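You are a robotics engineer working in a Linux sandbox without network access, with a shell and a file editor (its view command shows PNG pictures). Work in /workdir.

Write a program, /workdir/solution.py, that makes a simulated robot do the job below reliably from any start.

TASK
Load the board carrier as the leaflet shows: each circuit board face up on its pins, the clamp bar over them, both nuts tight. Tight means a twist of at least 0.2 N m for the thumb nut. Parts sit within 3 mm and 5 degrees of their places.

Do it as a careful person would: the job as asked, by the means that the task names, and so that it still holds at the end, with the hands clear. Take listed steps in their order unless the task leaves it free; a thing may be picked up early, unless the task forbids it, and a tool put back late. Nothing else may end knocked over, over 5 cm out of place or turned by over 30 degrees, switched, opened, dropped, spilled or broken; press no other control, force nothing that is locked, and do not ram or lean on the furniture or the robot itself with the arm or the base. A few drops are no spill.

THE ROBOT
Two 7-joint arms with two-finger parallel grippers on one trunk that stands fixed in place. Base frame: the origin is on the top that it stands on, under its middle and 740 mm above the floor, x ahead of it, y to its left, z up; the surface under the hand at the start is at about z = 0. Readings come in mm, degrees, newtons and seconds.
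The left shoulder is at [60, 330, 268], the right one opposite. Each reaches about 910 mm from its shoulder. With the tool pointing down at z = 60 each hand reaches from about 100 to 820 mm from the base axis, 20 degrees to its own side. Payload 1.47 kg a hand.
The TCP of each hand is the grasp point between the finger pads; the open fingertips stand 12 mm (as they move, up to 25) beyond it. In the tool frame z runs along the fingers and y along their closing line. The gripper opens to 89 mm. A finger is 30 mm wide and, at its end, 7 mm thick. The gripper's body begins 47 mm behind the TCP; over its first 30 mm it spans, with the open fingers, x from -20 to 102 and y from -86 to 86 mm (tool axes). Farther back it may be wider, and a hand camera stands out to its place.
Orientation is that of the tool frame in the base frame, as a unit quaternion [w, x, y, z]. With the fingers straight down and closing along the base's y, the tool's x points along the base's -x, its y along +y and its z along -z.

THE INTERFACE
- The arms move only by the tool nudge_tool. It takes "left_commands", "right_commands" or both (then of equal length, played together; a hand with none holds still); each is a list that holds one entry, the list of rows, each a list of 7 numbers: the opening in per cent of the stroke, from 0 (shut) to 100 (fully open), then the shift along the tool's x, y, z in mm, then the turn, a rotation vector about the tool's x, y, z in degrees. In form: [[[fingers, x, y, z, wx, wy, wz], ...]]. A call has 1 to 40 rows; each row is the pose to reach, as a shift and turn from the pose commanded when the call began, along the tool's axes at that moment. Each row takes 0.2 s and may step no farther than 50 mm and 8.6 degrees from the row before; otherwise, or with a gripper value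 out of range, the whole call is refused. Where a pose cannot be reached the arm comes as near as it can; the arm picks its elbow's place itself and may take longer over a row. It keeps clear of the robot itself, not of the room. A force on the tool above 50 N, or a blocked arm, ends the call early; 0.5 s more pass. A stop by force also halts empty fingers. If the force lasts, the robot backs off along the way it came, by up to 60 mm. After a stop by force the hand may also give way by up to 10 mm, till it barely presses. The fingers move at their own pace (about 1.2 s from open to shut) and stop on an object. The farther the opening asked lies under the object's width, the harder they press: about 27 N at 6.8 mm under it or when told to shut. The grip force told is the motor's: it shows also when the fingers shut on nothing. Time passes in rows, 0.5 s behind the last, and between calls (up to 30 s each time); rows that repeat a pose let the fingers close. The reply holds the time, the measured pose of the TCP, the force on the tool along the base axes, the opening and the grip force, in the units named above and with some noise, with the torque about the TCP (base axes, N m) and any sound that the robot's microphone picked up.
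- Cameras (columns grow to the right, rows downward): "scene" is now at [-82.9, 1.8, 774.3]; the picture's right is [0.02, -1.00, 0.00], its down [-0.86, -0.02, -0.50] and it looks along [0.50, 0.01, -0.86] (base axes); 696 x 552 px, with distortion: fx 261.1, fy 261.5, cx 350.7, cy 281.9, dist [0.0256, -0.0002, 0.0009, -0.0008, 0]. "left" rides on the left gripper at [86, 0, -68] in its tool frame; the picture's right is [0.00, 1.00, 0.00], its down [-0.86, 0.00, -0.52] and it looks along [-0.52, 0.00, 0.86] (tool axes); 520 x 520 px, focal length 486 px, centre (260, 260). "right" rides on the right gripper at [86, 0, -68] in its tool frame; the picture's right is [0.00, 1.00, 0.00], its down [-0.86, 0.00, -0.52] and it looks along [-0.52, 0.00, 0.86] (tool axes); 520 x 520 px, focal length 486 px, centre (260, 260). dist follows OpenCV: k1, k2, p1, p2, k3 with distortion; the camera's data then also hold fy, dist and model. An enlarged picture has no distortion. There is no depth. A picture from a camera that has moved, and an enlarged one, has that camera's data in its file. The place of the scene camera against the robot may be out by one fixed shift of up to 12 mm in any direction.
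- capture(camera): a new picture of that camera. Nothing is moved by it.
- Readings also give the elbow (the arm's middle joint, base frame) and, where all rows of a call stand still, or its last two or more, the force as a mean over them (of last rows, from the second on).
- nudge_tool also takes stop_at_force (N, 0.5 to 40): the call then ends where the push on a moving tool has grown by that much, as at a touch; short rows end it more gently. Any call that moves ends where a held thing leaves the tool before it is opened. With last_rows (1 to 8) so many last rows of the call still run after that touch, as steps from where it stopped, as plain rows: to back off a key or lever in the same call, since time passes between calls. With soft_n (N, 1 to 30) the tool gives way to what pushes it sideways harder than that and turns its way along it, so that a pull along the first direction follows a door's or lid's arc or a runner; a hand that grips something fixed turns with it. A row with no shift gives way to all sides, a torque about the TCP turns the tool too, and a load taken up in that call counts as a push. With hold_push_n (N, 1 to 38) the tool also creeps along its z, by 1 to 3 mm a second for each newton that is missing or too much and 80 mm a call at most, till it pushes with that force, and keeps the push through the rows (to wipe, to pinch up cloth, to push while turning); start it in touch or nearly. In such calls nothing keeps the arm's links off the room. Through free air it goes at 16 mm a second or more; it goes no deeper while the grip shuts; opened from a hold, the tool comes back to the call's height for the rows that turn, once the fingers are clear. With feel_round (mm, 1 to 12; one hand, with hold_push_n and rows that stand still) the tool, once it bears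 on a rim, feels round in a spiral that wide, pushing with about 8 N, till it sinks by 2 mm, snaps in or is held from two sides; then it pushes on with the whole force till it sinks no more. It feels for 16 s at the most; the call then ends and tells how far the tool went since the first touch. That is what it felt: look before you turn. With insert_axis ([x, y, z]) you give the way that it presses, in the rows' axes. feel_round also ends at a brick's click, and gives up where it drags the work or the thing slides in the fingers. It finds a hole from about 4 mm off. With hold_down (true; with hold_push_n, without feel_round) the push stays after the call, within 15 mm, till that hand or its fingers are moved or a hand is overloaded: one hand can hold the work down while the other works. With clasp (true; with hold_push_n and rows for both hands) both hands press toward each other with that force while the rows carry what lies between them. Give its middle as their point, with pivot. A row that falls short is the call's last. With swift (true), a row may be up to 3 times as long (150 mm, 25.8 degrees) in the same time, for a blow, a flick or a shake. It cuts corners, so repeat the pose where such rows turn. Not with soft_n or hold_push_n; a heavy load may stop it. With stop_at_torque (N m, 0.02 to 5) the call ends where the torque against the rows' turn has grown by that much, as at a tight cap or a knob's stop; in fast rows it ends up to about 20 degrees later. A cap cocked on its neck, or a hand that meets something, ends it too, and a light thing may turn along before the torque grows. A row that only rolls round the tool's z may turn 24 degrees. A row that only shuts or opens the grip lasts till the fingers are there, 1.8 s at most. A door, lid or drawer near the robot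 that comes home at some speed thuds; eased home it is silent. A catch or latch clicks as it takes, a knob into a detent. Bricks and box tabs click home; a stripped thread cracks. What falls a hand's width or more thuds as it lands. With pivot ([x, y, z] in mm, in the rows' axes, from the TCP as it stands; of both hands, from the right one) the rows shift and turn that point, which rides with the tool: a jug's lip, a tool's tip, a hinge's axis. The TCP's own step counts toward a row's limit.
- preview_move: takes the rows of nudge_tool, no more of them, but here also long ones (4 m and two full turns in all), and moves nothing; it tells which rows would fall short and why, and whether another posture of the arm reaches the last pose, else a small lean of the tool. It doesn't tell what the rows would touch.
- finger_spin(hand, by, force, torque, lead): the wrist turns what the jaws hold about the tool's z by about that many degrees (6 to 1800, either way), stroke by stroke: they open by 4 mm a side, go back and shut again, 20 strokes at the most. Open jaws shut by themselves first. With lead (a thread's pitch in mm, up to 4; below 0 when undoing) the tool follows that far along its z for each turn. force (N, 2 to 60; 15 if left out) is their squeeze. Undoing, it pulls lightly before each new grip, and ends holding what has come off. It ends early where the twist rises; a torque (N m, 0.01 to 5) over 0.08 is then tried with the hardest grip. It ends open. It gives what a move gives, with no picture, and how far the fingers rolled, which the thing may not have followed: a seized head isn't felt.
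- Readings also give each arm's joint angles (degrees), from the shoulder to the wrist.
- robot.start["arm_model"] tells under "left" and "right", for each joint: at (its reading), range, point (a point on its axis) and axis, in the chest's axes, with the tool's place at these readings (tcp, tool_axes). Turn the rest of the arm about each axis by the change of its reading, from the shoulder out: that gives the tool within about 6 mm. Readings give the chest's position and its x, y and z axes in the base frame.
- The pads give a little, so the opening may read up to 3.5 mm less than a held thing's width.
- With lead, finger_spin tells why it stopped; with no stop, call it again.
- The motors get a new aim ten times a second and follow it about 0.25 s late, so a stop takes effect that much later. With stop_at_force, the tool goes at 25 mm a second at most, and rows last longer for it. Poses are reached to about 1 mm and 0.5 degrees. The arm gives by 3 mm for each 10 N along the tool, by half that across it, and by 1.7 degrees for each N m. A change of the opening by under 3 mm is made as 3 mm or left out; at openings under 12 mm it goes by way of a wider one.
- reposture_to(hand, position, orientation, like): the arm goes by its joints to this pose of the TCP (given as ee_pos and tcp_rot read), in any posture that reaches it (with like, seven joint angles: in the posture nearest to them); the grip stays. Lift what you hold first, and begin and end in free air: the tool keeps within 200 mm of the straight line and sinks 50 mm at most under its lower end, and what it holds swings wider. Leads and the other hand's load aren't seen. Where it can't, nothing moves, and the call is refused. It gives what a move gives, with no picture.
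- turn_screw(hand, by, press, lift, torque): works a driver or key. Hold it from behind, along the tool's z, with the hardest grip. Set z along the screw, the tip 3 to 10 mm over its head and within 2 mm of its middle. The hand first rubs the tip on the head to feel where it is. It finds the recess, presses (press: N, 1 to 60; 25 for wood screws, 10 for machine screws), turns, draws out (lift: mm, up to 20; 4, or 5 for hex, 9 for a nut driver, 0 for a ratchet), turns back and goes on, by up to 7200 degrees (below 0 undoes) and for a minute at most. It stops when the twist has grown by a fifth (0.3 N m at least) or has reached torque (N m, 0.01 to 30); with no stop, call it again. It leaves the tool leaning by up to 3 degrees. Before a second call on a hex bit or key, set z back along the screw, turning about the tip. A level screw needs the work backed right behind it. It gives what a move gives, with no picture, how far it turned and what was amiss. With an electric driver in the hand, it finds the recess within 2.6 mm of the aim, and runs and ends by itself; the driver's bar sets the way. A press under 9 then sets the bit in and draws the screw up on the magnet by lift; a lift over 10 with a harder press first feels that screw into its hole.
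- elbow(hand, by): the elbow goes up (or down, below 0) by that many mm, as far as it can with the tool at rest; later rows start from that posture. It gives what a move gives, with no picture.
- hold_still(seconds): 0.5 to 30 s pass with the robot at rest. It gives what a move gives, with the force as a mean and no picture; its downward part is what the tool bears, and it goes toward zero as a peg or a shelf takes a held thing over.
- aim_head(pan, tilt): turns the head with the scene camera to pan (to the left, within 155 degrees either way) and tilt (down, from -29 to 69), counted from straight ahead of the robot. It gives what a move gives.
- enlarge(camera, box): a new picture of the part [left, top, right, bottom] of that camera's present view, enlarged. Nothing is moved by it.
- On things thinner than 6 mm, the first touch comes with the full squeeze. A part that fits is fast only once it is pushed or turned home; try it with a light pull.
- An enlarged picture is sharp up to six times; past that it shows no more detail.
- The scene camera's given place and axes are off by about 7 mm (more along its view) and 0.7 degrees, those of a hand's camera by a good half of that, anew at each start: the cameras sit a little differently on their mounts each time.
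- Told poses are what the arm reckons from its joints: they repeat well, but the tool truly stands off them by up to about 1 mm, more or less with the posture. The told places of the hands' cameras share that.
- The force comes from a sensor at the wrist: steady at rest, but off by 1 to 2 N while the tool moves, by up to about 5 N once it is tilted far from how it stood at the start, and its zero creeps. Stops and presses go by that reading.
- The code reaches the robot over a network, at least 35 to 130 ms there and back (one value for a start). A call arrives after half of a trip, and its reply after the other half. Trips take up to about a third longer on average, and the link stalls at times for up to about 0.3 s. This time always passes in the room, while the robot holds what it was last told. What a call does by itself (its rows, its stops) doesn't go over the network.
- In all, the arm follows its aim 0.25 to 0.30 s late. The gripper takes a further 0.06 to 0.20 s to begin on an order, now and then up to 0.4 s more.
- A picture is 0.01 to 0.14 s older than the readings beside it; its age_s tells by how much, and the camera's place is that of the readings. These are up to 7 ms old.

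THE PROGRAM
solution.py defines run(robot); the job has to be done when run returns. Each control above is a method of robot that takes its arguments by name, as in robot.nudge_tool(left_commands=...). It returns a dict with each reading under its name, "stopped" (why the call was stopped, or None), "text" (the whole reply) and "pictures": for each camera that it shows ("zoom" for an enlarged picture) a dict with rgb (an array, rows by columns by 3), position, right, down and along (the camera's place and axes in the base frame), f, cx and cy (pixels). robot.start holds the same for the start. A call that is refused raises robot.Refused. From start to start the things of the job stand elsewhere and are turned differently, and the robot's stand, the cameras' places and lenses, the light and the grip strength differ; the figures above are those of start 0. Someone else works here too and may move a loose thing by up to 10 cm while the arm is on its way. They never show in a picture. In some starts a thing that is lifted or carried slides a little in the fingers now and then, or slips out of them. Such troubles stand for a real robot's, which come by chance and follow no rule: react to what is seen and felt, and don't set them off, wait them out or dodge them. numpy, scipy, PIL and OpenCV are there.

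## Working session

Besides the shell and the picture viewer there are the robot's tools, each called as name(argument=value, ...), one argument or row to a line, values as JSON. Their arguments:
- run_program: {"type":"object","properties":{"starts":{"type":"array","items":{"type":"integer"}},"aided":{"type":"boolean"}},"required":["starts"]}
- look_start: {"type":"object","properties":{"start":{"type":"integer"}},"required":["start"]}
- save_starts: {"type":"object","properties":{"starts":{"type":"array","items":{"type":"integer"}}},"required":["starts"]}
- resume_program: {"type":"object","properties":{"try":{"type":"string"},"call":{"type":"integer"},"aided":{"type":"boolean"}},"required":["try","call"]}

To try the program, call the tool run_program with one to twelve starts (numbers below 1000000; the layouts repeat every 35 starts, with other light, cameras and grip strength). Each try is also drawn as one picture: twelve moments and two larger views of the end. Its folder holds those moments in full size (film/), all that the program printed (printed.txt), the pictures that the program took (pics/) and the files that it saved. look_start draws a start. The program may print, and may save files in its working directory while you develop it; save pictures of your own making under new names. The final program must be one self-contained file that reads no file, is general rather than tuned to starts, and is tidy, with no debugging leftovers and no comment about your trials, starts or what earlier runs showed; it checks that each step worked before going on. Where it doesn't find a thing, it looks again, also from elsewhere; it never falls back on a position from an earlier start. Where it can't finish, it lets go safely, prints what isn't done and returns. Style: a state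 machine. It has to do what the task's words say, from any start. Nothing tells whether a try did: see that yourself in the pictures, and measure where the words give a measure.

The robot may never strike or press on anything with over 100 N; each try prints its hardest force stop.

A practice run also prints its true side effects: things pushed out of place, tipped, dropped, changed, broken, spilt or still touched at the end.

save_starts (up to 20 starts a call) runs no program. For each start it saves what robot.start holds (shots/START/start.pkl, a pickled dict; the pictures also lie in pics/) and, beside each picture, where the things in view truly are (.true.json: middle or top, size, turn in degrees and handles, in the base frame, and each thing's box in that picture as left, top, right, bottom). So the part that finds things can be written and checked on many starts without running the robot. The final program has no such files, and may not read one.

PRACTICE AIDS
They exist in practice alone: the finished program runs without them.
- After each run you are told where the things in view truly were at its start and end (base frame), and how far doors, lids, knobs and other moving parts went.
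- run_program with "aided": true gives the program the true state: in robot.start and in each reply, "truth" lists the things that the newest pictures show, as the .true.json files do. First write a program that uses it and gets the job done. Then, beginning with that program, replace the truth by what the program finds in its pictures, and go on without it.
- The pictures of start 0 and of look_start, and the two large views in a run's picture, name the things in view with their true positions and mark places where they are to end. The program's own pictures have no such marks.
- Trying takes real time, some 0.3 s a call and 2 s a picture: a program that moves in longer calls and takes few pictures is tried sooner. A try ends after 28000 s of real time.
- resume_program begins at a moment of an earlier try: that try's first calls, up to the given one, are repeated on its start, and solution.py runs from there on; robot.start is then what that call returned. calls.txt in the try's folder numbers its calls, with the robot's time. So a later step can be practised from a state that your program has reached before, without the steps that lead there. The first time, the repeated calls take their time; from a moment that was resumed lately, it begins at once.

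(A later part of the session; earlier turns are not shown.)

run_program(
  starts=[0,3,12,19],
  aided=true,
)

```text
start 0: the program ran to its end; ended at 464 s after 286 calls; force stops 0; side effects: board large is still touched; picture: runs/028_start0/film.png
truly, at the start (base frame, mm): board carrier middle [325.0, -30.0, 20.0], turned -81.0 degrees; narrow circuit board middle [352.0, 340.0, 16.0], turned -68.0 degrees; large circuit board middle [384.0, -288.0, 16.0], turned -117.0 degrees; small circuit board middle [263.0, 305.0, 16.0], turned -68.0 degrees; square circuit board middle [383.0, 262.0, 16.0], turned -68.0 degrees; square circuit board middle [469.0, -331.0, 16.0], turned 63.0 degrees; narrow circuit board middle [345.0, -362.0, 16.0], turned 63.0 degrees; large circuit board middle [294.0, 227.0, 16.0], turned 112.0 degrees; small circuit board middle [431.0, -406.0, 16.0], turned 63.0 degrees; clamp bar middle [473.0, -31.0, 6.0], turned -91.0 degrees; thumb nut middle [532.0, 242.0, 9.0], turned 94.0 degrees; thumb nut middle [523.0, -158.0, 9.0], turned -129.0 degrees; board rest middle [407.0, -347.0, 8.0], turned -117.0 degrees; board rest middle [323.0, 284.0, 8.0], turned -68.0 degrees; leaflet middle [662.0, -39.0, 133.0], turned -91.0 degrees
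truly, at the end (base frame, mm): board carrier middle [322.0, -31.0, 20.0], turned -81.0 degrees; narrow circuit board middle [349.0, 83.0, 22.0], turned -81.0 degrees; large circuit board middle [384.0, -288.0, 16.0], turned -117.0 degrees; small circuit board middle [263.0, 305.0, 16.0], turned -68.0 degrees; square circuit board middle [383.0, 262.0, 16.0], turned -68.0 degrees; square circuit board middle [469.0, -331.0, 16.0], turned 63.0 degrees; narrow circuit board middle [345.0, -362.0, 16.0], turned 63.0 degrees; large circuit board middle [488.0, -255.0, 465.0], turned -170.0 degrees; small circuit board middle [431.0, -406.0, 16.0], turned 63.0 degrees; clamp bar middle [473.0, -31.0, 6.0], turned -91.0 degrees; thumb nut middle [532.0, 242.0, 9.0], turned 94.0 degrees; thumb nut middle [523.0, -158.0, 9.0], turned -129.0 degrees
carry: dropped
carry: dropped
insert: the large board on pad 7 doesn't go down
put_back: the large board on pad 7 can't be brought to its place
insert: the large board on pad 7 doesn't go down
put_back: the large board on pad 7 can't be brought to its place
insert: the large board on pad 7 doesn't go down
put_back: the large board on pad 7 can't be brought to its place
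insert: the large board on pad 7 doesn't go down
put_back: the large board on pad 7 can't be brought to its place
insert: the large board on pad 7 doesn't go down
put_back: the large board on pad 7 can't be brought to its place
insert: the large board on pad 7 doesn't go down
put_back: the large board on pad 7 can't be brought to its place
finish: the large board on pad 7 can't be brought to its place
Not done: the large board on pad 2 isn't in place; the small board on pad 3 isn't in place; the square board on pad 4 isn't in place; the square board on pad 5 isn't in place; the narrow board on pad 6 isn't in place; the large board on pad 7 isn't in place; the small board on pad 8 isn't in place; the clamp bar isn't in place; the first nut isn't in place; the second nut isn't in place

start 3: the program ran to its end; ended at 1205 s after 627 calls; force stops 0; side effects: none; picture: runs/028_start3/film.png
truly, at the start (base frame, mm): board carrier middle [273.0, -31.0, 20.0], turned -97.0 degrees; narrow circuit board middle [459.0, 322.0, 16.0], turned -84.0 degrees; large circuit board middle [203.0, -283.0, 16.0], turned -105.0 degrees; small circuit board middle [364.0, 312.0, 16.0], turned -84.0 degrees; square circuit board middle [468.0, 239.0, 16.0], turned -84.0 degrees; square circuit board middle [295.0, -308.0, 16.0], turned 75.0 degrees; narrow circuit board middle [181.0, -364.0, 16.0], turned 75.0 degrees; large circuit board middle [373.0, 228.0, 16.0], turned 96.0 degrees; small circuit board middle [273.0, -389.0, 16.0], turned 75.0 degrees; clamp bar middle [461.0, -122.0, 6.0], turned -94.0 degrees; thumb nut middle [513.0, 81.0, 9.0], turned -126.0 degrees; thumb nut middle [527.0, -342.0, 9.0], turned 161.0 degrees; board rest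 middle [238.0, -336.0, 8.0], turned -105.0 degrees; board rest middle [416.0, 275.0, 8.0], turned -84.0 degrees; leaflet middle [669.0, -37.0, 133.0], turned -90.0 degrees
truly, at the end (base frame, mm): board carrier middle [273.0, -31.0, 20.0], turned -97.0 degrees; narrow circuit board middle [330.0, 72.0, 22.0], turned -97.0 degrees; large circuit board middle [203.0, -283.0, 16.0], turned -105.0 degrees; small circuit board middle [302.0, -65.0, 22.0], turned -97.0 degrees; square circuit board middle [468.0, 239.0, 16.0], turned -84.0 degrees; square circuit board middle [295.0, -308.0, 16.0], turned 75.0 degrees; narrow circuit board middle [234.0, 5.0, 22.0], turned 83.0 degrees; large circuit board middle [373.0, 228.0, 16.0], turned 96.0 degrees; small circuit board middle [226.0, -168.0, 11.0], turned 82.0 degrees; clamp bar middle [290.0, -42.0, 32.0], turned -97.0 degrees; thumb nut middle [583.0, 303.0, 9.0], turned 164.0 degrees; thumb nut middle [406.0, -288.0, 9.0], turned 169.0 degrees
carry: dropped
carry: dropped
grasp: the left hand fell short: None
carry: dropped
carry: dropped
grasp: the narrow board on pad 1 has been moved
carry: dropped
grasp: the first nut has been moved
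grasp: the first nut has been moved
grasp: the first nut has been moved
grasp: the first nut has been moved
grasp: the first nut has been moved
carry: dropped
carry: dropped
approach: the second nut isn't where it was
approach: the second nut isn't where it was
approach: the second nut isn't where it was
approach: the second nut isn't where it was
grasp: the second nut has been moved
carry: dropped
approach: the clamp bar isn't where it was
approach: the clamp bar isn't where it was
hunt: the clamp bar isn't seen anywhere
grasp: the clamp bar has been moved
approach: the clamp bar isn't where it was
Not done: the large board on pad 2 isn't in place; the square board on pad 4 isn't in place; the square board on pad 5 isn't in place; the large board on pad 7 isn't in place; the clamp bar isn't in place; the first nut isn't in place; the second nut isn't in place

start 12: the program ran to its end; ended at 1219 s after 777 calls; force stops 0; side effects: none; picture: runs/028_start12/film.png
truly, at the start (base frame, mm): board carrier middle [349.0, 30.0, 20.0], turned -91.0 degrees; narrow circuit board middle [416.0, 370.0, 16.0], turned -104.0 degrees; large circuit board middle [344.0, -227.0, 16.0], turned -122.0 degrees; small circuit board middle [322.0, 393.0, 16.0], turned -104.0 degrees; square circuit board middle [396.0, 288.0, 16.0], turned -104.0 degrees; square circuit board middle [426.0, -277.0, 16.0], turned 58.0 degrees; narrow circuit board middle [300.0, -298.0, 16.0], turned 58.0 degrees; large circuit board middle [302.0, 311.0, 16.0], turned 76.0 degrees; small circuit board middle [382.0, -348.0, 16.0], turned 58.0 degrees; clamp bar middle [476.0, 25.0, 6.0], turned -90.0 degrees; thumb nut middle [514.0, 269.0, 9.0], turned 112.0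 degrees; thumb nut middle [524.0, -54.0, 9.0], turned -39.0 degrees; board rest middle [359.0, 341.0, 8.0], turned -104.0 degrees; leaflet middle [655.0, 25.0, 133.0], turned -90.0 degrees; board rest middle [363.0, -287.0, 8.0], turned -122.0 degrees
truly, at the end (base frame, mm): board carrier middle [349.0, 30.0, 20.0], turned -91.0 degrees; narrow circuit board middle [414.0, 370.0, 16.0], turned -103.0 degrees; large circuit board middle [393.0, 68.0, 22.0], turned -91.0 degrees; small circuit board middle [377.0, 162.0, 18.0], turned 106.0 degrees; square circuit board middle [396.0, 288.0, 16.0], turned -104.0 degrees; square circuit board middle [426.0, -277.0, 16.0], turned 58.0 degrees; narrow circuit board middle [303.0, -293.0, 16.0], turned 60.0 degrees; large circuit board middle [304.0, -8.0, 22.0], turned 89.0 degrees; small circuit board middle [382.0, -348.0, 16.0], turned 58.0 degrees; clamp bar middle [476.0, 25.0, 6.0], turned -90.0 degrees; thumb nut middle [514.0, 269.0, 9.0], turned 112.0 degrees; thumb nut middle [524.0, -54.0, 9.0], turned -39.0 degrees
carry: dropped
grasp: the large board on pad 2 has been moved
grasp: the large board on pad 2 isn't between the fingers
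approach: the large board on pad 2 isn't where it was
carry: dropped
carry: dropped
approach: the small board on pad 3 is out of reach
approach: the small board on pad 3 is out of reach
approach: the small board on pad 3 is out of reach
approach: the small board on pad 3 is out of reach
approach: the small board on pad 3 is out of reach
carry: dropped
insert: the narrow board on pad 1 doesn't go down
insert: the narrow board on pad 1 doesn't go down
insert: the narrow board on pad 1 doesn't go down
insert: the narrow board on pad 1 doesn't go down
insert: the narrow board on pad 1 doesn't go down
insert: the narrow board on pad 1 doesn't go down
insert: the narrow board on pad 1 doesn't go down
insert: the narrow board on pad 1 doesn't go down
insert: the narrow board on pad 1 doesn't go down
insert: the narrow board on pad 1 doesn't go down
insert: the narrow board on pad 1 doesn't go down
insert: the narrow board on pad 1 doesn't go down
Not done: the narrow board on pad 1 isn't in place; the small board on pad 3 isn't in place; the square board on pad 4 isn't in place; the square board on pad 5 isn't in place; the narrow board on pad 6 isn't in place; the small board on pad 8 isn't in place; the clamp bar isn't in place; the first nut isn't in place; the second nut isn't in place

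start 19: the program ran to its end; ended at 933 s after 384 calls; force stops 0; side effects: none; picture: runs/028_start19/film.png
truly, at the start (base frame, mm): board carrier middle [285.0, 17.0, 20.0], turned -83.0 degrees; narrow circuit board middle [321.0, 338.0, 16.0], turned -87.0 degrees; large circuit board middle [275.0, -217.0, 16.0], turned -88.0 degrees; small circuit board middle [225.0, 333.0, 16.0], turned -87.0 degrees; square circuit board middle [326.0, 255.0, 16.0], turned -87.0 degrees; square circuit board middle [371.0, -213.0, 16.0], turned 92.0 degrees; narrow circuit board middle [278.0, -301.0, 16.0], turned 92.0 degrees; large circuit board middle [230.0, 249.0, 16.0], turned 93.0 degrees; small circuit board middle [374.0, -297.0, 16.0], turned 92.0 degrees; clamp bar middle [444.0, 47.0, 6.0], turned -89.0 degrees; thumb nut middle [468.0, 365.0, 9.0], turned 3.0 degrees; thumb nut middle [277.0, -390.0, 9.0], turned 22.0 degrees; board rest middle [275.0, 294.0, 8.0], turned -87.0 degrees; board rest middle [325.0, -257.0, 8.0], turned -88.0 degrees; leaflet middle [607.0, -11.0, 133.0], turned -94.0 degrees
truly, at the end (base frame, mm): board carrier middle [285.0, 17.0, 20.0], turned -83.0 degrees; narrow circuit board middle [321.0, 338.0, 16.0], turned -87.0 degrees; large circuit board middle [275.0, -217.0, 16.0], turned -88.0 degrees; small circuit board middle [305.0, 75.0, 22.0], turned -3.0 degrees; square circuit board middle [326.0, 255.0, 16.0], turned -87.0 degrees; square circuit board middle [240.0, 113.0, 22.0], turned 97.0 degrees; narrow circuit board middle [245.0, -18.0, 22.0], turned 93.0 degrees; large circuit board middle [230.0, 249.0, 16.0], turned 93.0 degrees; small circuit board middle [259.0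, -158.0, 8.0], turned -84.0 degrees; clamp bar middle [446.0, 46.0, 6.0], turned -88.0 degrees; thumb nut middle [468.0, 366.0, 9.0], turned -106.0 degrees; thumb nut middle [291.0, -204.0, 26.0], turned 34.0 degrees
carry: dropped
approach: the small board on pad 8 is out of reach
approach: the small board on pad 8 is out of reach
approach: the small board on pad 8 is out of reach
approach: the small board on pad 8 is out of reach
approach: the small board on pad 8 is out of reach
carry: dropped
insert: the right hand fell short: stopped in row 4 (right hand): the held thing left the tool; the commanded pose is now the measured one
carry: dropped
approach: the narrow board on pad 6 is out of reach
approach: the narrow board on pad 6 is out of reach
approach: the narrow board on pad 6 is out of reach
approach: the narrow board on pad 6 is out of reach
approach: the narrow board on pad 6 is out of reach
carry: dropped
approach: the small board on pad 3 is out of reach
approach: the small board on pad 3 is out of reach
approach: the small board on pad 3 is out of reach
approach: the small board on pad 3 is out of reach
approach: the small board on pad 3 is out of reach
carry: dropped
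carry: dropped
approach: the first nut isn't where it was
grasp: the right hand fell short: stopped in row 5 (right hand): the held thing left the tool; the commanded pose is now the measured one
carry: dropped
approach: the second nut is out of reach
approach: the second nut is out of reach
approach: the second nut is out of reach
approach: the second nut is out of reach
approach: the second nut is out of reach
carry: dropped
Not done: the narrow board on pad 1 isn't in place; the large board on pad 2 isn't in place; the small board on pad 3 isn't in place; the square board on pad 4 isn't in place; the narrow board on pad 6 isn't in place; the large board on pad 7 isn't in place; the small board on pad 8 isn't in place; the clamp bar isn't in place; the first nut isn't in place; the second nut isn't in place
```

```bash
cd /workdir; cat > dev/lg.sh <<'EOF'
#!/bin/bash
# lg.sh RUN FROM TO : the log without the routine lines
sed -n "${2:-1},${3:-100000}p" runs/$1/log.txt | grep -v "^   \(roll\|go\|found\|mount\|scene\|room\|review\)" | sed 's/  */ /g' | cut -c1-${W:-200}
EOF
chmod +x dev/lg.sh; grep -n "DROPPED\|RECOVERED\|GIVE" runs/028_start*/log.txt | cut -c1-150
```

```text
runs/028_start0/log.txt:50:DROPPED narrow board on pad 1 [350.6  95.  114.8] t 0.7499046112974309
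runs/028_start0/log.txt:99:RECOVERED narrow board on pad 1
runs/028_start0/log.txt:119:DROPPED large board on pad 7 [286.7 -83.7 127.5] t 0.7460281555005102
runs/028_start12/log.txt:51:DROPPED large board on pad 2 [ 353.5 -168.5  106.2] t 0.07405741711242793
runs/028_start12/log.txt:167:RECOVERED large board on pad 2
runs/028_start12/log.txt:186:DROPPED large board on pad 7 [303.5 -37.5 104.6] t 0.8843437105445466
runs/028_start12/log.txt:239:RECOVERED large board on pad 7
runs/028_start12/log.txt:259:DROPPED small board on pad 3 [366.5  93.8 121.3] t 0.5999271978602604
runs/028_start12/log.txt:303:GIVE UP small board on pad 3
runs/028_start12/log.txt:327:DROPPED narrow board on pad 1 [406.  264.9 112.8] t 0.19965096254143494
runs/028_start19/log.txt:51:DROPPED small board on pad 8 [242.4 -51.9 107.5] t 0.850211457251194
runs/028_start19/log.txt:104:GIVE UP small board on pad 8
runs/028_start19/log.txt:129:DROPPED square board on pad 5 [ 332.2 -117.8  115.2] t 0.11919363691973091
runs/028_start19/log.txt:221:RECOVERED square board on pad 5
runs/028_start19/log.txt:240:DROPPED narrow board on pad 6 [236.6  54.3 116. ] t 0.7779215644906354
runs/028_start19/log.txt:271:GIVE UP narrow board on pad 6
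runs/028_start19/log.txt:295:DROPPED small board on pad 3 [316.7   7.7 130.2] t 0.7463801832457527
runs/028_start19/log.txt:339:GIVE UP small board on pad 3
runs/028_start19/log.txt:363:DROPPED first nut [368.4 264.6 107.7] t 0.3450593708291353
runs/028_start19/log.txt:391:RECOVERED first nut
runs/028_start19/log.txt:393:DROPPED first nut [484.8 385.4 104.3] t 0.5385172027723937
runs/028_start19/log.txt:482:RECOVERED first nut
runs/028_start19/log.txt:535:DROPPED second nut [ 304.4 -120.6  114.8] t 0.699842906939927
runs/028_start19/log.txt:566:GIVE UP second nut
runs/028_start19/log.txt:589:DROPPED clamp bar [317.   23.7 104.6] t 0.4794501190048424
runs/028_start19/log.txt:616:RECOVERED clamp bar
runs/028_start3/log.txt:51:DROPPED small board on pad 8 [ 271.8 -314.7  113.5] t 0.09631727865116071
runs/028_start3/log.txt:102:RECOVERED small board on pad 8
runs/028_start3/log.txt:122:DROPPED small board on pad 3 [336.1 142.  130.1] t 0.3539134119789457
runs/028_start3/log.txt:171:RECOVERED small board on pad 3
runs/028_start3/log.txt:202:DROPPED narrow board on pad 6 [227.6 -41.5 130.8] t 0.7398684748438303
runs/028_start3/log.txt:252:RECOVERED narrow board on pad 6
runs/028_start3/log.txt:271:DROPPED narrow board on pad 1 [300.9  13.  108.4] t 0.9420076717091853
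runs/028_start3/log.txt:337:RECOVERED narrow board on pad 1
runs/028_start3/log.txt:356:DROPPED first nut [426.8  93.9 122.3] t 0.15104699198787985
runs/028_start3/log.txt:496:GIVE UP first nut
runs/028_start3/log.txt:521:DROPPED second nut [ 321.8 -216.9  126.1] t 0.601568850420217
runs/028_start3/log.txt:548:RECOVERED second nut
runs/028_start3/log.txt:550:DROPPED second nut [ 454.4 -299.   109. ] t 0.11890295295437427
runs/028_start3/log.txt:669:GIVE UP second nut
runs/028_start3/log.txt:693:DROPPED clamp bar [243.4 -16.3 115. ] t 0.7417464434973067
runs/028_start3/log.txt:921:GIVE UP clamp bar
```

```bash
cd /workdir; dev/lg.sh 028_start0 119 215; grep -n "grip\|move" runs/028_start0/log.txt | tail -3 | cut -c1-200
```

```text
DROPPED large board on pad 7 [286.7 -83.7 127.5] t 0.7460281555005102
carry: dropped
STATE RECOVER large board on pad 7 t=180 call 86
STATE SURVEY large board on pad 7 t=180 call 86
 fit carrier v028_scene [324.98 -30.05 10.85] yaw -80.78 tilt 0.01 score 0.96 seen 1.00
STATE LOCATE large board on pad 7 t=183 call 91
 TRUTH large circuit board [384.0, -288.0, 16.0] -117.0 0 [15.0, 17.0]
 TRUTH large circuit board [303.0, -27.0, 18.0] 99.0 17 [10.0, 27.0]
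STATE CHOOSE large board on pad 7 t=183 call 92
STATE HUNT large board on pad 7 t=183 call 92
 grip 89.0 -> 88.8 0.0 F [-0.1 -0.2 0. ] 
 move [214.2 -49.8 210. ] err [-0.02 -0.13 0.3 0.06 -0.25 0.19] F [-0.1 -0.1 -0.2] T [ 0.01 -0.01 0. ] o 88.8 
 cands v030_right [('large', 304, -26, 18, 18, 0.98, 1.0), ('large', 304, -26, 18, 18, 0.98, 1.0), ('large', 307, -27, 8, 15, 0.81, 1.0), ('large_overturned', 307, -27, 8, 15, 1.0, 1.0)]
 fit large v030_right [304.45 -26.01 17.93] yaw 99.58 tilt 17.54 score 0.98 seen 1.00
STATE APPROACH large board on pad 7 t=211 call 96
 pick [(9.2, 'right', (0, 15, 8), 7.7), (9.7, 'left', (0, 15, 8), 7.7), (9.9, 'right', (180, -15, -8), 7.7), (12.4, 'left', (180, -15, -8), 7.7)]
 grip 81.0 -> 80.9 0.1 F [-0.2 -0.1 -0.2] 
 move [305.3 -36. 89.9] err [ 0.16 0.3 0.23 -0. 0.23 -0.25] F [0.1 0.1 0. ] T [-0.02 0.02 0.01] o 80.9 
 cands v031_right [('large', 304, -26, 20, 17, 0.87, 1.0), ('large', 304, -26, 20, 17, 0.87, 1.0), ('large', 303, -22, 19, 9, 0.6, 1.0), ('large', 304, -23, 19, 11, 0.56, 1.0)]
 fit large v031_right [303.93 -25.85 19.93] yaw 99.35 tilt 17.47 score 0.87 seen 1.00
STATE APPROACH large board on pad 7 t=224 call 100
 pick [(13.0, 'right', (0, 28, 8), 10.5), (13.0, 'left', (0, 28, 8), 10.5), (13.7, 'right', (180, 28, 8), 11.4), (16.3, 'left', (180, 28, 8), 11.4)]
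 grip 81.0 -> 80.9 0.1 F [ 0. -0.1 0. ] 
 move [303.7 -18.3 91.2] err [-0.02 0.09 -0.09 0.07 0.06 -0.24] F [-0.4 0. -0.1] T [-0.01 -0.06 0.01] o 80.9 
 cands v032_right [('large', 304, -26, 20, 18, 0.9, 1.0), ('large', 304, -26, 20, 18, 0.9, 1.0), ('large', 304, -26, 20, 18, 0.9, 1.0), ('large', 304, -26, 20, 18, 0.9, 1.0)]
 fit large v032_right [303.99 -25.99 19.52] yaw 99.15 tilt 17.59 score 0.90 seen 1.00
STATE GRASP large board on pad 7 t=229 call 104
 move [304. -25.2 55.4] err [-0.13 0.35 -0.28 -0.01 0.23 -0.11] F [-0.3 0.2 0. ] T [-0.03 -0.04 0.01] o 80.9 
 move [304.6 -29.5 31.8] err [-0.12 0.35 -0.18 -0.01 0.23 -0.11] F [-0.6 0. 0. ] T [-0.01 -0.08 0.02] o 80.9 
 fit between v033_right [303.96 -25.75 19.64] yaw 99.12 tilt 16.92 score 0.85 seen 1.00
 bite 10.300489820618502
 grip 63.0 -> 72.0 22.7 F [-0.6 -0.1 0.5] 
 move [304.6 -29.5 45.8] err [-0.22 -0.05 0.12 -0.01 0.23 -0.11] F [-0.6 0. -0.4] T [ 0. -0.08 0.01] o 72.0 
 move [303.4 -20.9 93. ] err [-0.94 0.55 0.01 0.07 0.31 -0.18] F [-0.4 0.1 -0.3] T [-0.02 -0.05 0. ] o 72.0 
STATE CARRY large board on pad 7 t=239 call 110
 move [278.9 -20.9 73.8] err [-0.45 -0.02 0.34 -0.14 0.1 -0.24] F [-0.9 0. 0. ] T [ 0.01 -0.11 0.06] o 72.0 
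STATE INSERT large board on pad 7 t=244 call 113
 fit held v034_right [279.37 -21.63 61.56] yaw 99.50 tilt 0.79 score 1.00 seen 0.81
 slid [-0.21 -0.9 -0.08 -0.79 0.47 0.12]
 fit carrier v034_right [324.75 -28.93 10.68] yaw -80.21 tilt 0.15 score 1.00 seen 0.25
 move [287.2 -74.2 47.3] err [ 0.21 -0.08 -0.14 -0.12 -0.07 0.25] F [-0.8 0.2 -0.3] T [-0.05 -0.09 0.05] o 72.0 
 move [287.2 -74.2 32.3] err [ 0.61 0.52 8.16 0.28 -0.11 0.35] F [-0.5 0.3 -0.7] T [-0.03 -0.16 0.13] o 72.0 stopped in row 7 (right hand): the force on the tool changed by as muc 
 height 5.667951166706061
 fit held v035_right [288.36 -74.05 27.97] yaw 99.62 tilt 0.34 score 1.00 seen 0.80
 slid [0.29 0.31 0.02 0.07 0.06 0.01]
 move [287.5 -74.5 42.5] err [ 0.57 0.07 0.4 -0.14 -0.18 0.14] F [ 2. 0.4 -1.5] T [-0.04 -0.09 0.02] o 72.0 
 move [287.5 -74.5 32.3] err [ 0.17 0.67 8.19 -0.06 -0.25 0.16] F [-0.1 0.4 -0.3] T [-0.03 -0.12 0.1 ] o 72.0 stopped in row 4 (right hand): the force on the tool changed by as muc 
 height 5.685605496493942
 move [286.8 -74.6 42.5] err [ 1.26 -0.41 0.1 0.02 0.27 0.33] F [ 2.3 1. -1.4] T [-0.06 -0.12 0.03] o 72.0 
 move [286.8 -74.6 32.3] err [1.06 0.29 8.59 0.09 0.09 0.11] F [ 1.2 1.1 -2.1] T [-0.05 -0.06 0.08] o 72.0 stopped in row 4 (right hand): the force on the tool changed by as muc 
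 height 6.089042806520183
 move [288.2 -74.3 42.9] err [-0.42 0.05 -0.1 -0.01 0.18 0.16] F [-0.5 0.3 -0.3] T [-0.04 -0.08 0.04] o 72.0 
 move [288.2 -74.3 32.3] err [-0.42 0.25 8.49 0.02 0.01 0.09] F [-0.7 0. 0. ] T [-0.03 -0.09 0.09] o 72.0 stopped in row 4 (right hand): the force on the tool changed by as muc 
 height 5.9878090159079065
 move [287.4 -73.8 42.8] err [ 0.49 -0.22 -0.2 0.01 0.16 0.09] F [-0.6 0.2 -0.3] T [-0.03 -0.12 0.06] o 72.0 
 move [287.4 -73.8 32.3] err [0.29 0.18 8.69 0.02 0.01 0.09] F [-0.8 -0.3 0.2] T [ 0.02 -0.1 0.1 ] o 72.0 stopped in row 4 (right hand): the force on the tool changed by as muc 
 height 6.187809015907909
 move [287.7 -75.2 43. ] err [ 0.55 -0.04 -0. 0.02 0.01 0.09] F [-0.5 0.8 0. ] T [-0.01 -0.09 0.06] o 72.0 
 move [287.7 -75.2 32.3] err [0.35 0.76 8.49 0.02 0.01 0.09] F [-1.2 0.7 0.4] T [-0.03 -0.12 0.1 ] o 72.0 stopped in row 4 (right hand): the force on the tool changed by as muc 
 height 5.9878090159079065
 move [287.5 -74.5 42.8] err [ 0.57 -0.03 -0.1 0.14 0.03 -0.01] F [ 0.2 -0.1 -0.3] T [-0.03 -0.1 0.03] o 72.0 
 move [287.5 -74.5 32.3] err [ 0.27 0.37 7.99 0.26 -0.04 -0.14] F [-0.7 0.1 -0.2] T [-0.04 -0.14 0.09] o 72.0 stopped in row 4 (right hand): the force on the tool changed by as muc 
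 height 5.488191682043496
 move [287.5 -74.5 42.3] err [ 0.67 -0.63 0.4 0.08 0.02 0.14] F [-0.5 0.4 0. ] T [-0.04 -0.07 0.04] o 72.0 
 move [287.5 -74.5 32.3] err [ 0.27 0.17 8.49 0.16 0.01 -0.18] F [-0.7 0.1 0.3] T [ 0.01 -0.09 0.08] o 72.0 stopped in row 4 (right hand): the force on the tool changed by as muc 
 height 5.9878090159079065
 move [287.3 -72.9 42.8] err [ 0.44 -0.21 -0. -0.02 0.01 0.24] F [-0.8 0.2 -0.3] T [-0.03 -0.1 0.05] o 72.0 
 move [287.3 -72.9 32.3] err [ 0.24 -0.91 8.29 0.02 0.01 0.09] F [-1.1 -0.7 -0.9] T [-0.04 -0.18 0.16] o 72.0 stopped in row 4 (right hand): the force on the tool changed by as muc 
 height 5.787809015907911
 move [287.8 -76. 42.6] err [ 0.8 0.05 1. -0.04 -0.01 0.33] F [-0.6 0.2 -0.3] T [-0.04 -0.08 0.04] o 72.0 
 move [287.8 -76. 32.3] err [ 0.9 0.05 11.29 -0.17 -0. 0.21] F [-0.8 0.4 0.9] T [-0.05 -0.05 0.04] o 72.0 stopped in row 3 (right hand): the force on the tool changed by as muc 
 height 8.786884582698505
 move [286. -74.7 45.6] err [-0.26 -0.06 1.1 -0.02 0.01 0.24] F [-0.8 0.2 -0.2] T [-0.04 -0.1 0.05] o 72.0 
 move [286. -74.7 32.3] err [ 0.84 0.64 12.09 0.05 0.09 0.26] F [0.2 0.1 0.6] T [-0.03 -0.15 0.04] o 72.0 stopped in row 4 (right hand): the force on the tool changed by as muc 
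 height 9.589379286100247
 move [289.1 -74.2 46.4] err [ 0.69 0.4 0.1 -0.02 0.01 0.24] F [-0.7 0.4 -0.3] T [-0.07 -0.1 0.05] o 72.0 
 move [289.1 -74.2 32.3] err [ 0.39 0.6 11.09 -0.17 -0. 0.21] F [-1.5 0.1 0.2] T [-0.02 -0.09 0.06] o 72.0 stopped in row 5 (right hand): the force on the tool changed by as muc 
 height 8.586884582698502
insert: the large board on pad 7 doesn't go down
STATE RECOVER large board on pad 7 t=276 call 139
 move [289.1 -74.2 110. ] err [ 0.29 -0. 0. -0.02 0.01 0.24] F [-0.7 0.4 -0.3] T [-0.05 -0.1 0.05] o 72.0 
STATE PUT_BACK large board on pad 7 t=278 call 140
put_back: the large board on pad 7 can't be brought to its place
STATE RECOVER large board on pad 7 t=278 call 140
STATE CARRY large board on pad 7 t=278 call 140
 move [278.8 -20.7 74. ] err [-0.21 0.04 0.28 -0.02 0.01 0.25] F [-0.8 0.4 -0.4] T [-0.08 -0.09 0.05] o 72.0 
STATE INSERT large board on pad 7 t=280 call 142
 fit held v036_right [279.24 -21.48 61.36] yaw 99.57 tilt 0.17 score 1.00 seen 0.81
 slid [-0.42 -0.06 -0.4 -0.02 -0.13 0. ]
456:   move [286.1 -74.8  43.7] err [ 0.67  0.49  0.2   0.09 -0.19  0.08] F [-0.7  0.5 -0.1] T [-0.06 -0.08  0.04] o 72.0  
457:   move [286.1 -74.8  32.2] err [ 0.17  0.69 10.96  0.09 -0.19  0.08] F [-1.   0.6  0.9] T [-0.05 -0.01  0.03] o 72.0 stopped in row 3 (right hand): the force on the tool changed by as muc 
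461:   move [286.1 -74.8 110. ] err [ 0.27  0.69 -0.2   0.19 -0.08  0.02] F [-0.6  0.4 -0.2] T [-0.05 -0.06  0.04] o 72.0  
```

```bash
cd /workdir; cat dev/mont.py; python dev/mont.py 3 runs/028_start0/v031_right_large.jpg runs/028_start0/v034_right_held.jpg runs/028_start0/v035_right_held.jpg
```

```text
import sys,cv2,numpy as np
fs=sys.argv[2:]; n=int(sys.argv[1])
ims=[cv2.imread(f) for f in fs]
s=min(780,1560//n)
ims=[cv2.putText(cv2.resize(i,(s,int(s*i.shape[0]/i.shape[1])),interpolation=cv2.INTER_AREA),f.split('/')[-1],(5,20),0,0.6,(255,255,255),2) for i,f in zip(ims,fs)]
h=max(i.shape[0] for i in ims); ims=[np.pad(i,((0,h-i.shape[0]),(0,0),(0,0))) for i in ims]
while len(ims)%n: ims.append(ims[0]*0)
cv2.imwrite('/workdir/m0.png',np.vstack([np.hstack(ims[i:i+n]) for i in range(0,len(ims),n)]))
```

View /workdir/m0.png

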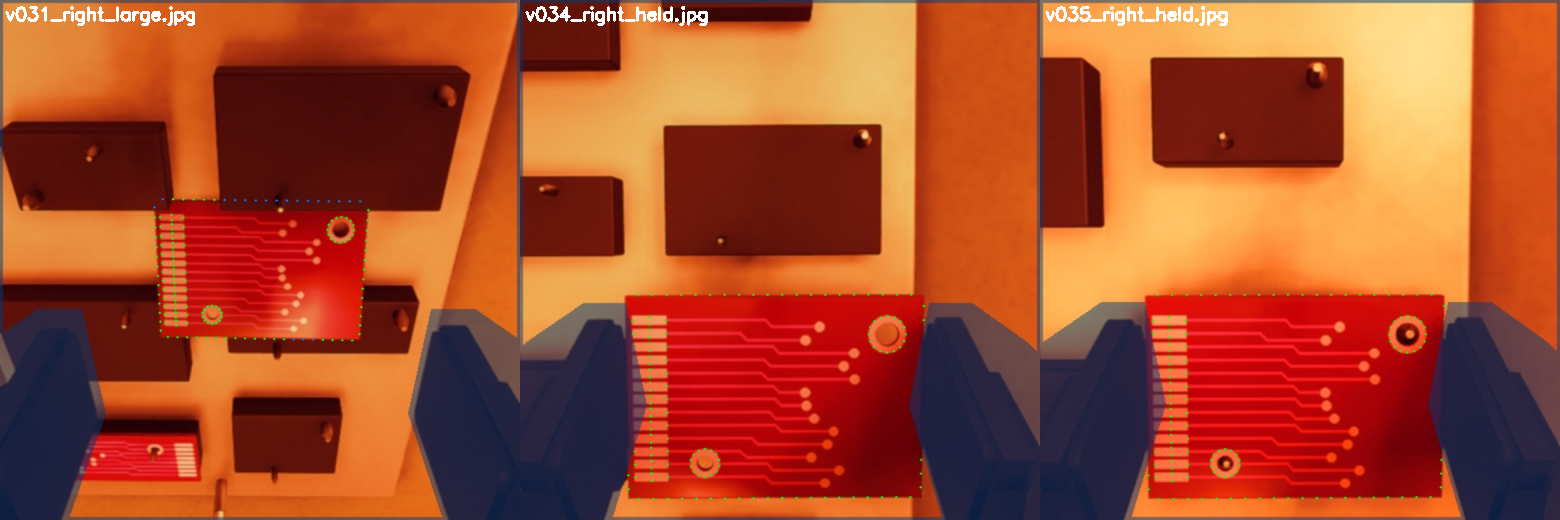

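```bash
cd /workdir; W=230 dev/lg.sh 028_start19 51 104 | head -40; echo ......; W=230 dev/lg.sh 028_start19 240 271 | head -22; echo .....;  W=230 dev/lg.sh 028_start19 295 339 | head -30; echo ....; W=230 dev/lg.sh 028_start19 535 566 | head -20; echo ...; W=230 dev/lg.sh 028_start12 259 303 | head -24
```

```text
DROPPED small board on pad 8 [242.4 -51.9 107.5] t 0.850211457251194
carry: dropped
STATE RECOVER small board on pad 8 t=94 call 45
 move [242.4 -51.9 110. ] err [ 0.2 -0.2 -0.4 0.11 0. 0. ] F [ 0.2 -0.5 0.3] T [ 0.08 0.01 -0.01] o 41.6 
STATE SURVEY small board on pad 8 t=95 call 46
 fit carrier v017_scene [285.09 17.16 11.21] yaw -82.84 tilt 0.02 score 0.99 seen 1.00
STATE LOCATE small board on pad 8 t=97 call 51
 TRUTH small circuit board [225.0, 333.0, 16.0] -87.0 0 [15.0, 17.0]
 TRUTH small circuit board [259.0, -158.0, 8.0] -84.0 167 [4.0, 13.0]
STATE CHOOSE small board on pad 8 t=97 call 52
STATE HUNT small board on pad 8 t=97 call 52
 grip 89.0 -> 88.8 0.2 F [ 0.2 0.1 -0.1] 
 move [215. 23.3 210. ] err [-0.13 -0.36 0.2 0.06 0.09 0.3 ] F [0. 0. 0.] T [-0.02 0. -0.01] o 88.8 
 cands v019_right [('small', 367, -201, 23, 4, 0.76, 1.0), ('small', 382, -201, 17, 11, 0.68, 1.0), ('small_overturned', 345, -177, 48, 7, 1.0, 1.0), ('small', 286, -209, 17, 1, 0.6, 1.0)]
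 fit small v019_right [ 367.03 -200.53 23.25] yaw 90.13 tilt 3.98 score 0.76 seen 1.00
STATE APPROACH small board on pad 8 t=125 call 56
 pick [(1.8, 'right', (90, 0, 0), 0.5), (3.0, 'left', (-90, 0, 0), 0.5), (3.0, 'right', (-90, 0, 0), 0.5), (3.0, 'left', (90, 0, 0), 0.5)]
 grip 43.0 -> 43.2 0.1 F [0.1 0.1 0.1] 
 move [ 370.1 -196. 100.9] err [-0.09 -0.16 0.31 0.17 0.21 -0.06] F [0. 0. 0.1] T [ 0. -0.01 0. ] o 43.2 
 cands v020_right [('small', 370, -205, 16, 0, 0.78, 1.0), ('small', 375, -205, 24, 5, 0.61, 1.0), ('small', 375, -205, 25, 5, 0.6, 1.0), ('small', 376, -213, 5, 19, 0.52, 1.0)]
 fit small v020_right [ 370.5 -205.19 16.6 ] yaw 92.08 tilt 0.00 score 0.78 seen 1.00
STATE APPROACH small board on pad 8 t=134 call 60
approach: the small board on pad 8 is out of reach
STATE RECOVER small board on pad 8 t=134 call 60
 move [ 370.1 -196. 110. ] err [-0.39 -0.26 0.3 0.17 0.21 -0.06] F [-0.3 -0.2 0.1] T [ 0.01 -0.04 0. ] o 43.2 
STATE APPROACH small board on pad 8 t=136 call 61
approach: the small board on pad 8 is out of reach
STATE RECOVER small board on pad 8 t=136 call 61
STATE SURVEY small board on pad 8 t=136 call 61
 fit carrier v023_scene [285.1 17.18 11.19] yaw -82.83 tilt 0.02 score 0.99 seen 1.00
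STATE LOCATE small board on pad 8 t=138 call 66
STATE CHOOSE small board on pad 8 t=138 call 66
STATE HUNT small board on pad 8 t=138 call 66
 grip 89.0 -> 88.8 0.1 F [-0.1 0.1 0. ] 
 move [ 410.5 -135.9 210. ] err [ 0.31 0.46 -0.1 0.05 -0.1 0.25] F [ 0. -0.1 0.3] T [ 0. -0.01 0.01] o 88.8 
 cands v025_right [('small', 287, -304, 13, 2, 0.85, 1.0), ('small', 371, -222, 16, 3, 0.84, 1.0), ('small', 371, -222, 15, 3, 0.83, 1.0), ('small', 291, -297, 20, 2, 0.82, 1.0)]
 fit small v025_right [ 286.74 -304.25 12.57] yaw 92.09 tilt 0.00 score 0.85 seen 1.00
STATE APPROACH small board on pad 8 t=167 call 70
approach: the small board on pad 8 is out of reach
STATE RECOVER small board on pad 8 t=167 call 70
......
DROPPED narrow board on pad 6 [236.6 54.3 116. ] t 0.7779215644906354
carry: dropped
STATE RECOVER narrow board on pad 6 t=346 call 155
STATE SURVEY narrow board on pad 6 t=346 call 155
 fit carrier v053_scene [285.26 17.07 10.96] yaw -82.85 tilt 0.07 score 0.95 seen 1.00
STATE LOCATE narrow board on pad 6 t=349 call 160
 TRUTH narrow circuit board [321.0, 338.0, 16.0] -87.0 0 [15.0, 17.0]
 TRUTH narrow circuit board [245.0, -18.0, 22.0] 93.0 0 [21.0, 23.0]
STATE CHOOSE narrow board on pad 6 t=349 call 161
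STATE APPROACH narrow board on pad 6 t=349 call 161
approach: the narrow board on pad 6 is out of reach
STATE RECOVER narrow board on pad 6 t=349 call 161
STATE APPROACH narrow board on pad 6 t=349 call 161
approach: the narrow board on pad 6 is out of reach
STATE RECOVER narrow board on pad 6 t=349 call 161
STATE SURVEY narrow board on pad 6 t=349 call 161
 fit carrier v057_scene [285.25 17.08 10.97] yaw -82.85 tilt 0.07 score 0.95 seen 1.00
STATE LOCATE narrow board on pad 6 t=349 call 165
STATE CHOOSE narrow board on pad 6 t=349 call 165
STATE APPROACH narrow board on pad 6 t=349 call 165
approach: the narrow board on pad 6 is out of reach
STATE RECOVER narrow board on pad 6 t=349 call 165
.....
DROPPED small board on pad 3 [316.7 7.7 130.2] t 0.7463801832457527
carry: dropped
STATE RECOVER small board on pad 3 t=438 call 182
STATE SURVEY small board on pad 3 t=438 call 182
 fit carrier v067_scene [285.23 17.12 11.04] yaw -82.83 tilt 0.08 score 0.94 seen 1.00
STATE LOCATE small board on pad 3 t=440 call 187
 TRUTH small circuit board [305.0, 75.0, 22.0] -3.0 180 [21.0, 23.0]
 TRUTH small circuit board [259.0, -158.0, 8.0] -84.0 167 [4.0, 13.0]
STATE CHOOSE small board on pad 3 t=440 call 188
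STATE HUNT small board on pad 3 t=440 call 188
 grip 89.0 -> 88.8 0.1 F [-0.1 -0.4 -0.1] 
 move [283. -64.8 210. ] err [ 0.28 -0.08 -0.2 -0.02 0.25 0.07] F [ 0.1 -0.3 -0.1] T [ 0.05 0. -0.01] o 88.8 
 cands v069_left [('small', 256, -19, 26, 3, 0.78, 1.0), ('small', 251, 140, -2, 6, 0.77, 1.0), ('small', 251, 140, -3, 6, 0.77, 1.0), ('small', 241, 105, 23, 0, 0.77, 1.0)]
 fit small v069_left [251.26 139.73 -2.22] yaw 8.95 tilt 6.09 score 0.77 seen 1.00
STATE APPROACH small board on pad 3 t=468 call 192
approach: the small board on pad 3 is out of reach
STATE RECOVER small board on pad 3 t=468 call 192
STATE APPROACH small board on pad 3 t=468 call 192
approach: the small board on pad 3 is out of reach
STATE RECOVER small board on pad 3 t=468 call 192
STATE SURVEY small board on pad 3 t=468 call 192
 fit carrier v072_scene [285.26 17.09 10.93] yaw -82.85 tilt 0.07 score 0.94 seen 1.00
STATE LOCATE small board on pad 3 t=474 call 197
STATE CHOOSE small board on pad 3 t=474 call 197
STATE HUNT small board on pad 3 t=474 call 197
 grip 89.0 -> 88.8 0.0 F [-0.2 -0.3 0. ] 
 move [211.2 70.4 210. ] err [ 0.31 0.39 -0.2 0.26 0.01 0. ] F [ 0.1 -0.3 0.1] T [ 0.05 0.01 -0.01] o 88.8 
 cands v074_left [('small', 240, 256, 18, 2, 0.83, 1.0), ('small', 239, 252, 22, 1, 0.79, 1.0), ('small', 267, 291, -25, 13, 0.79, 1.0), ('small', 319, 237, 36, 6, 0.75, 1.0)]
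 fit small v074_left [240.91 257.61 16.6 ] yaw 94.68 tilt 0.00 score 0.83 seen 1.00
STATE APPROACH small board on pad 3 t=502 call 201
....
DROPPED second nut [ 304.4 -120.6 114.8] t 0.699842906939927
carry: dropped
STATE RECOVER second nut t=831 call 332
STATE SURVEY second nut t=831 call 332
 fit carrier v113_scene [285.28 17.08 10.93] yaw -82.85 tilt 0.07 score 0.94 seen 1.00
STATE LOCATE second nut t=834 call 337
 TRUTH thumb nut [468.0, 366.0, 9.0] -106.0 0 [0.0, 18.0]
 TRUTH thumb nut [291.0, -204.0, 26.0] 34.0 0 [17.0, 35.0]
STATE CHOOSE second nut t=834 call 338
STATE APPROACH second nut t=834 call 338
approach: the second nut is out of reach
STATE RECOVER second nut t=834 call 338
STATE APPROACH second nut t=834 call 338
approach: the second nut is out of reach
STATE RECOVER second nut t=834 call 338
STATE SURVEY second nut t=834 call 338
 fit carrier v117_scene [285.27 17.08 10.94] yaw -82.85 tilt 0.07 score 0.94 seen 1.00
STATE LOCATE second nut t=834 call 342
STATE CHOOSE second nut t=834 call 342
STATE APPROACH second nut t=834 call 342
...
DROPPED small board on pad 3 [366.5 93.8 121.3] t 0.5999271978602604
carry: dropped
STATE RECOVER small board on pad 3 t=367 call 176
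STATE SURVEY small board on pad 3 t=367 call 176
 fit carrier v055_scene [348.87 29.93 10.88] yaw -91.27 tilt 0.05 score 0.96 seen 1.00
STATE LOCATE small board on pad 3 t=369 call 181
 TRUTH small circuit board [373.0, 159.0, 19.0] 94.0 154 [10.0, 27.0]
 TRUTH small circuit board [382.0, -348.0, 16.0] 58.0 0 [15.0, 17.0]
STATE CHOOSE small board on pad 3 t=369 call 182
STATE HUNT small board on pad 3 t=369 call 182
 grip 89.0 -> 88.8 0.0 F [0.3 0.3 0.2] 
 move [332.6 21.3 210. ] err [-0.14 0.49 0.3 -0.06 0.1 0.16] F [0.5 0.2 0.5] T [-0.05 0.07 0.02] o 88.8 
 cands v057_left [('small', 316, 0, 21, 9, 0.85, 1.0), ('small', 316, 0, 21, 2, 0.81, 1.0), ('small', 377, 79, 2, 26, 0.65, 1.0), ('small', 377, 78, 4, 27, 0.64, 1.0)]
 fit small v057_left [315.84 -0.12 20.7 ] yaw 90.40 tilt 9.44 score 0.85 seen 1.00
STATE APPROACH small board on pad 3 t=391 call 186
approach: the small board on pad 3 is out of reach
STATE RECOVER small board on pad 3 t=391 call 186
STATE APPROACH small board on pad 3 t=391 call 186
approach: the small board on pad 3 is out of reach
STATE RECOVER small board on pad 3 t=391 call 186
STATE SURVEY small board on pad 3 t=391 call 186
 fit carrier v060_scene [348.87 29.94 10.87] yaw -91.27 tilt 0.05 score 0.96 seen 1.00
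STATE LOCATE small board on pad 3 t=397 call 191
STATE CHOOSE small board on pad 3 t=397 call 191
```

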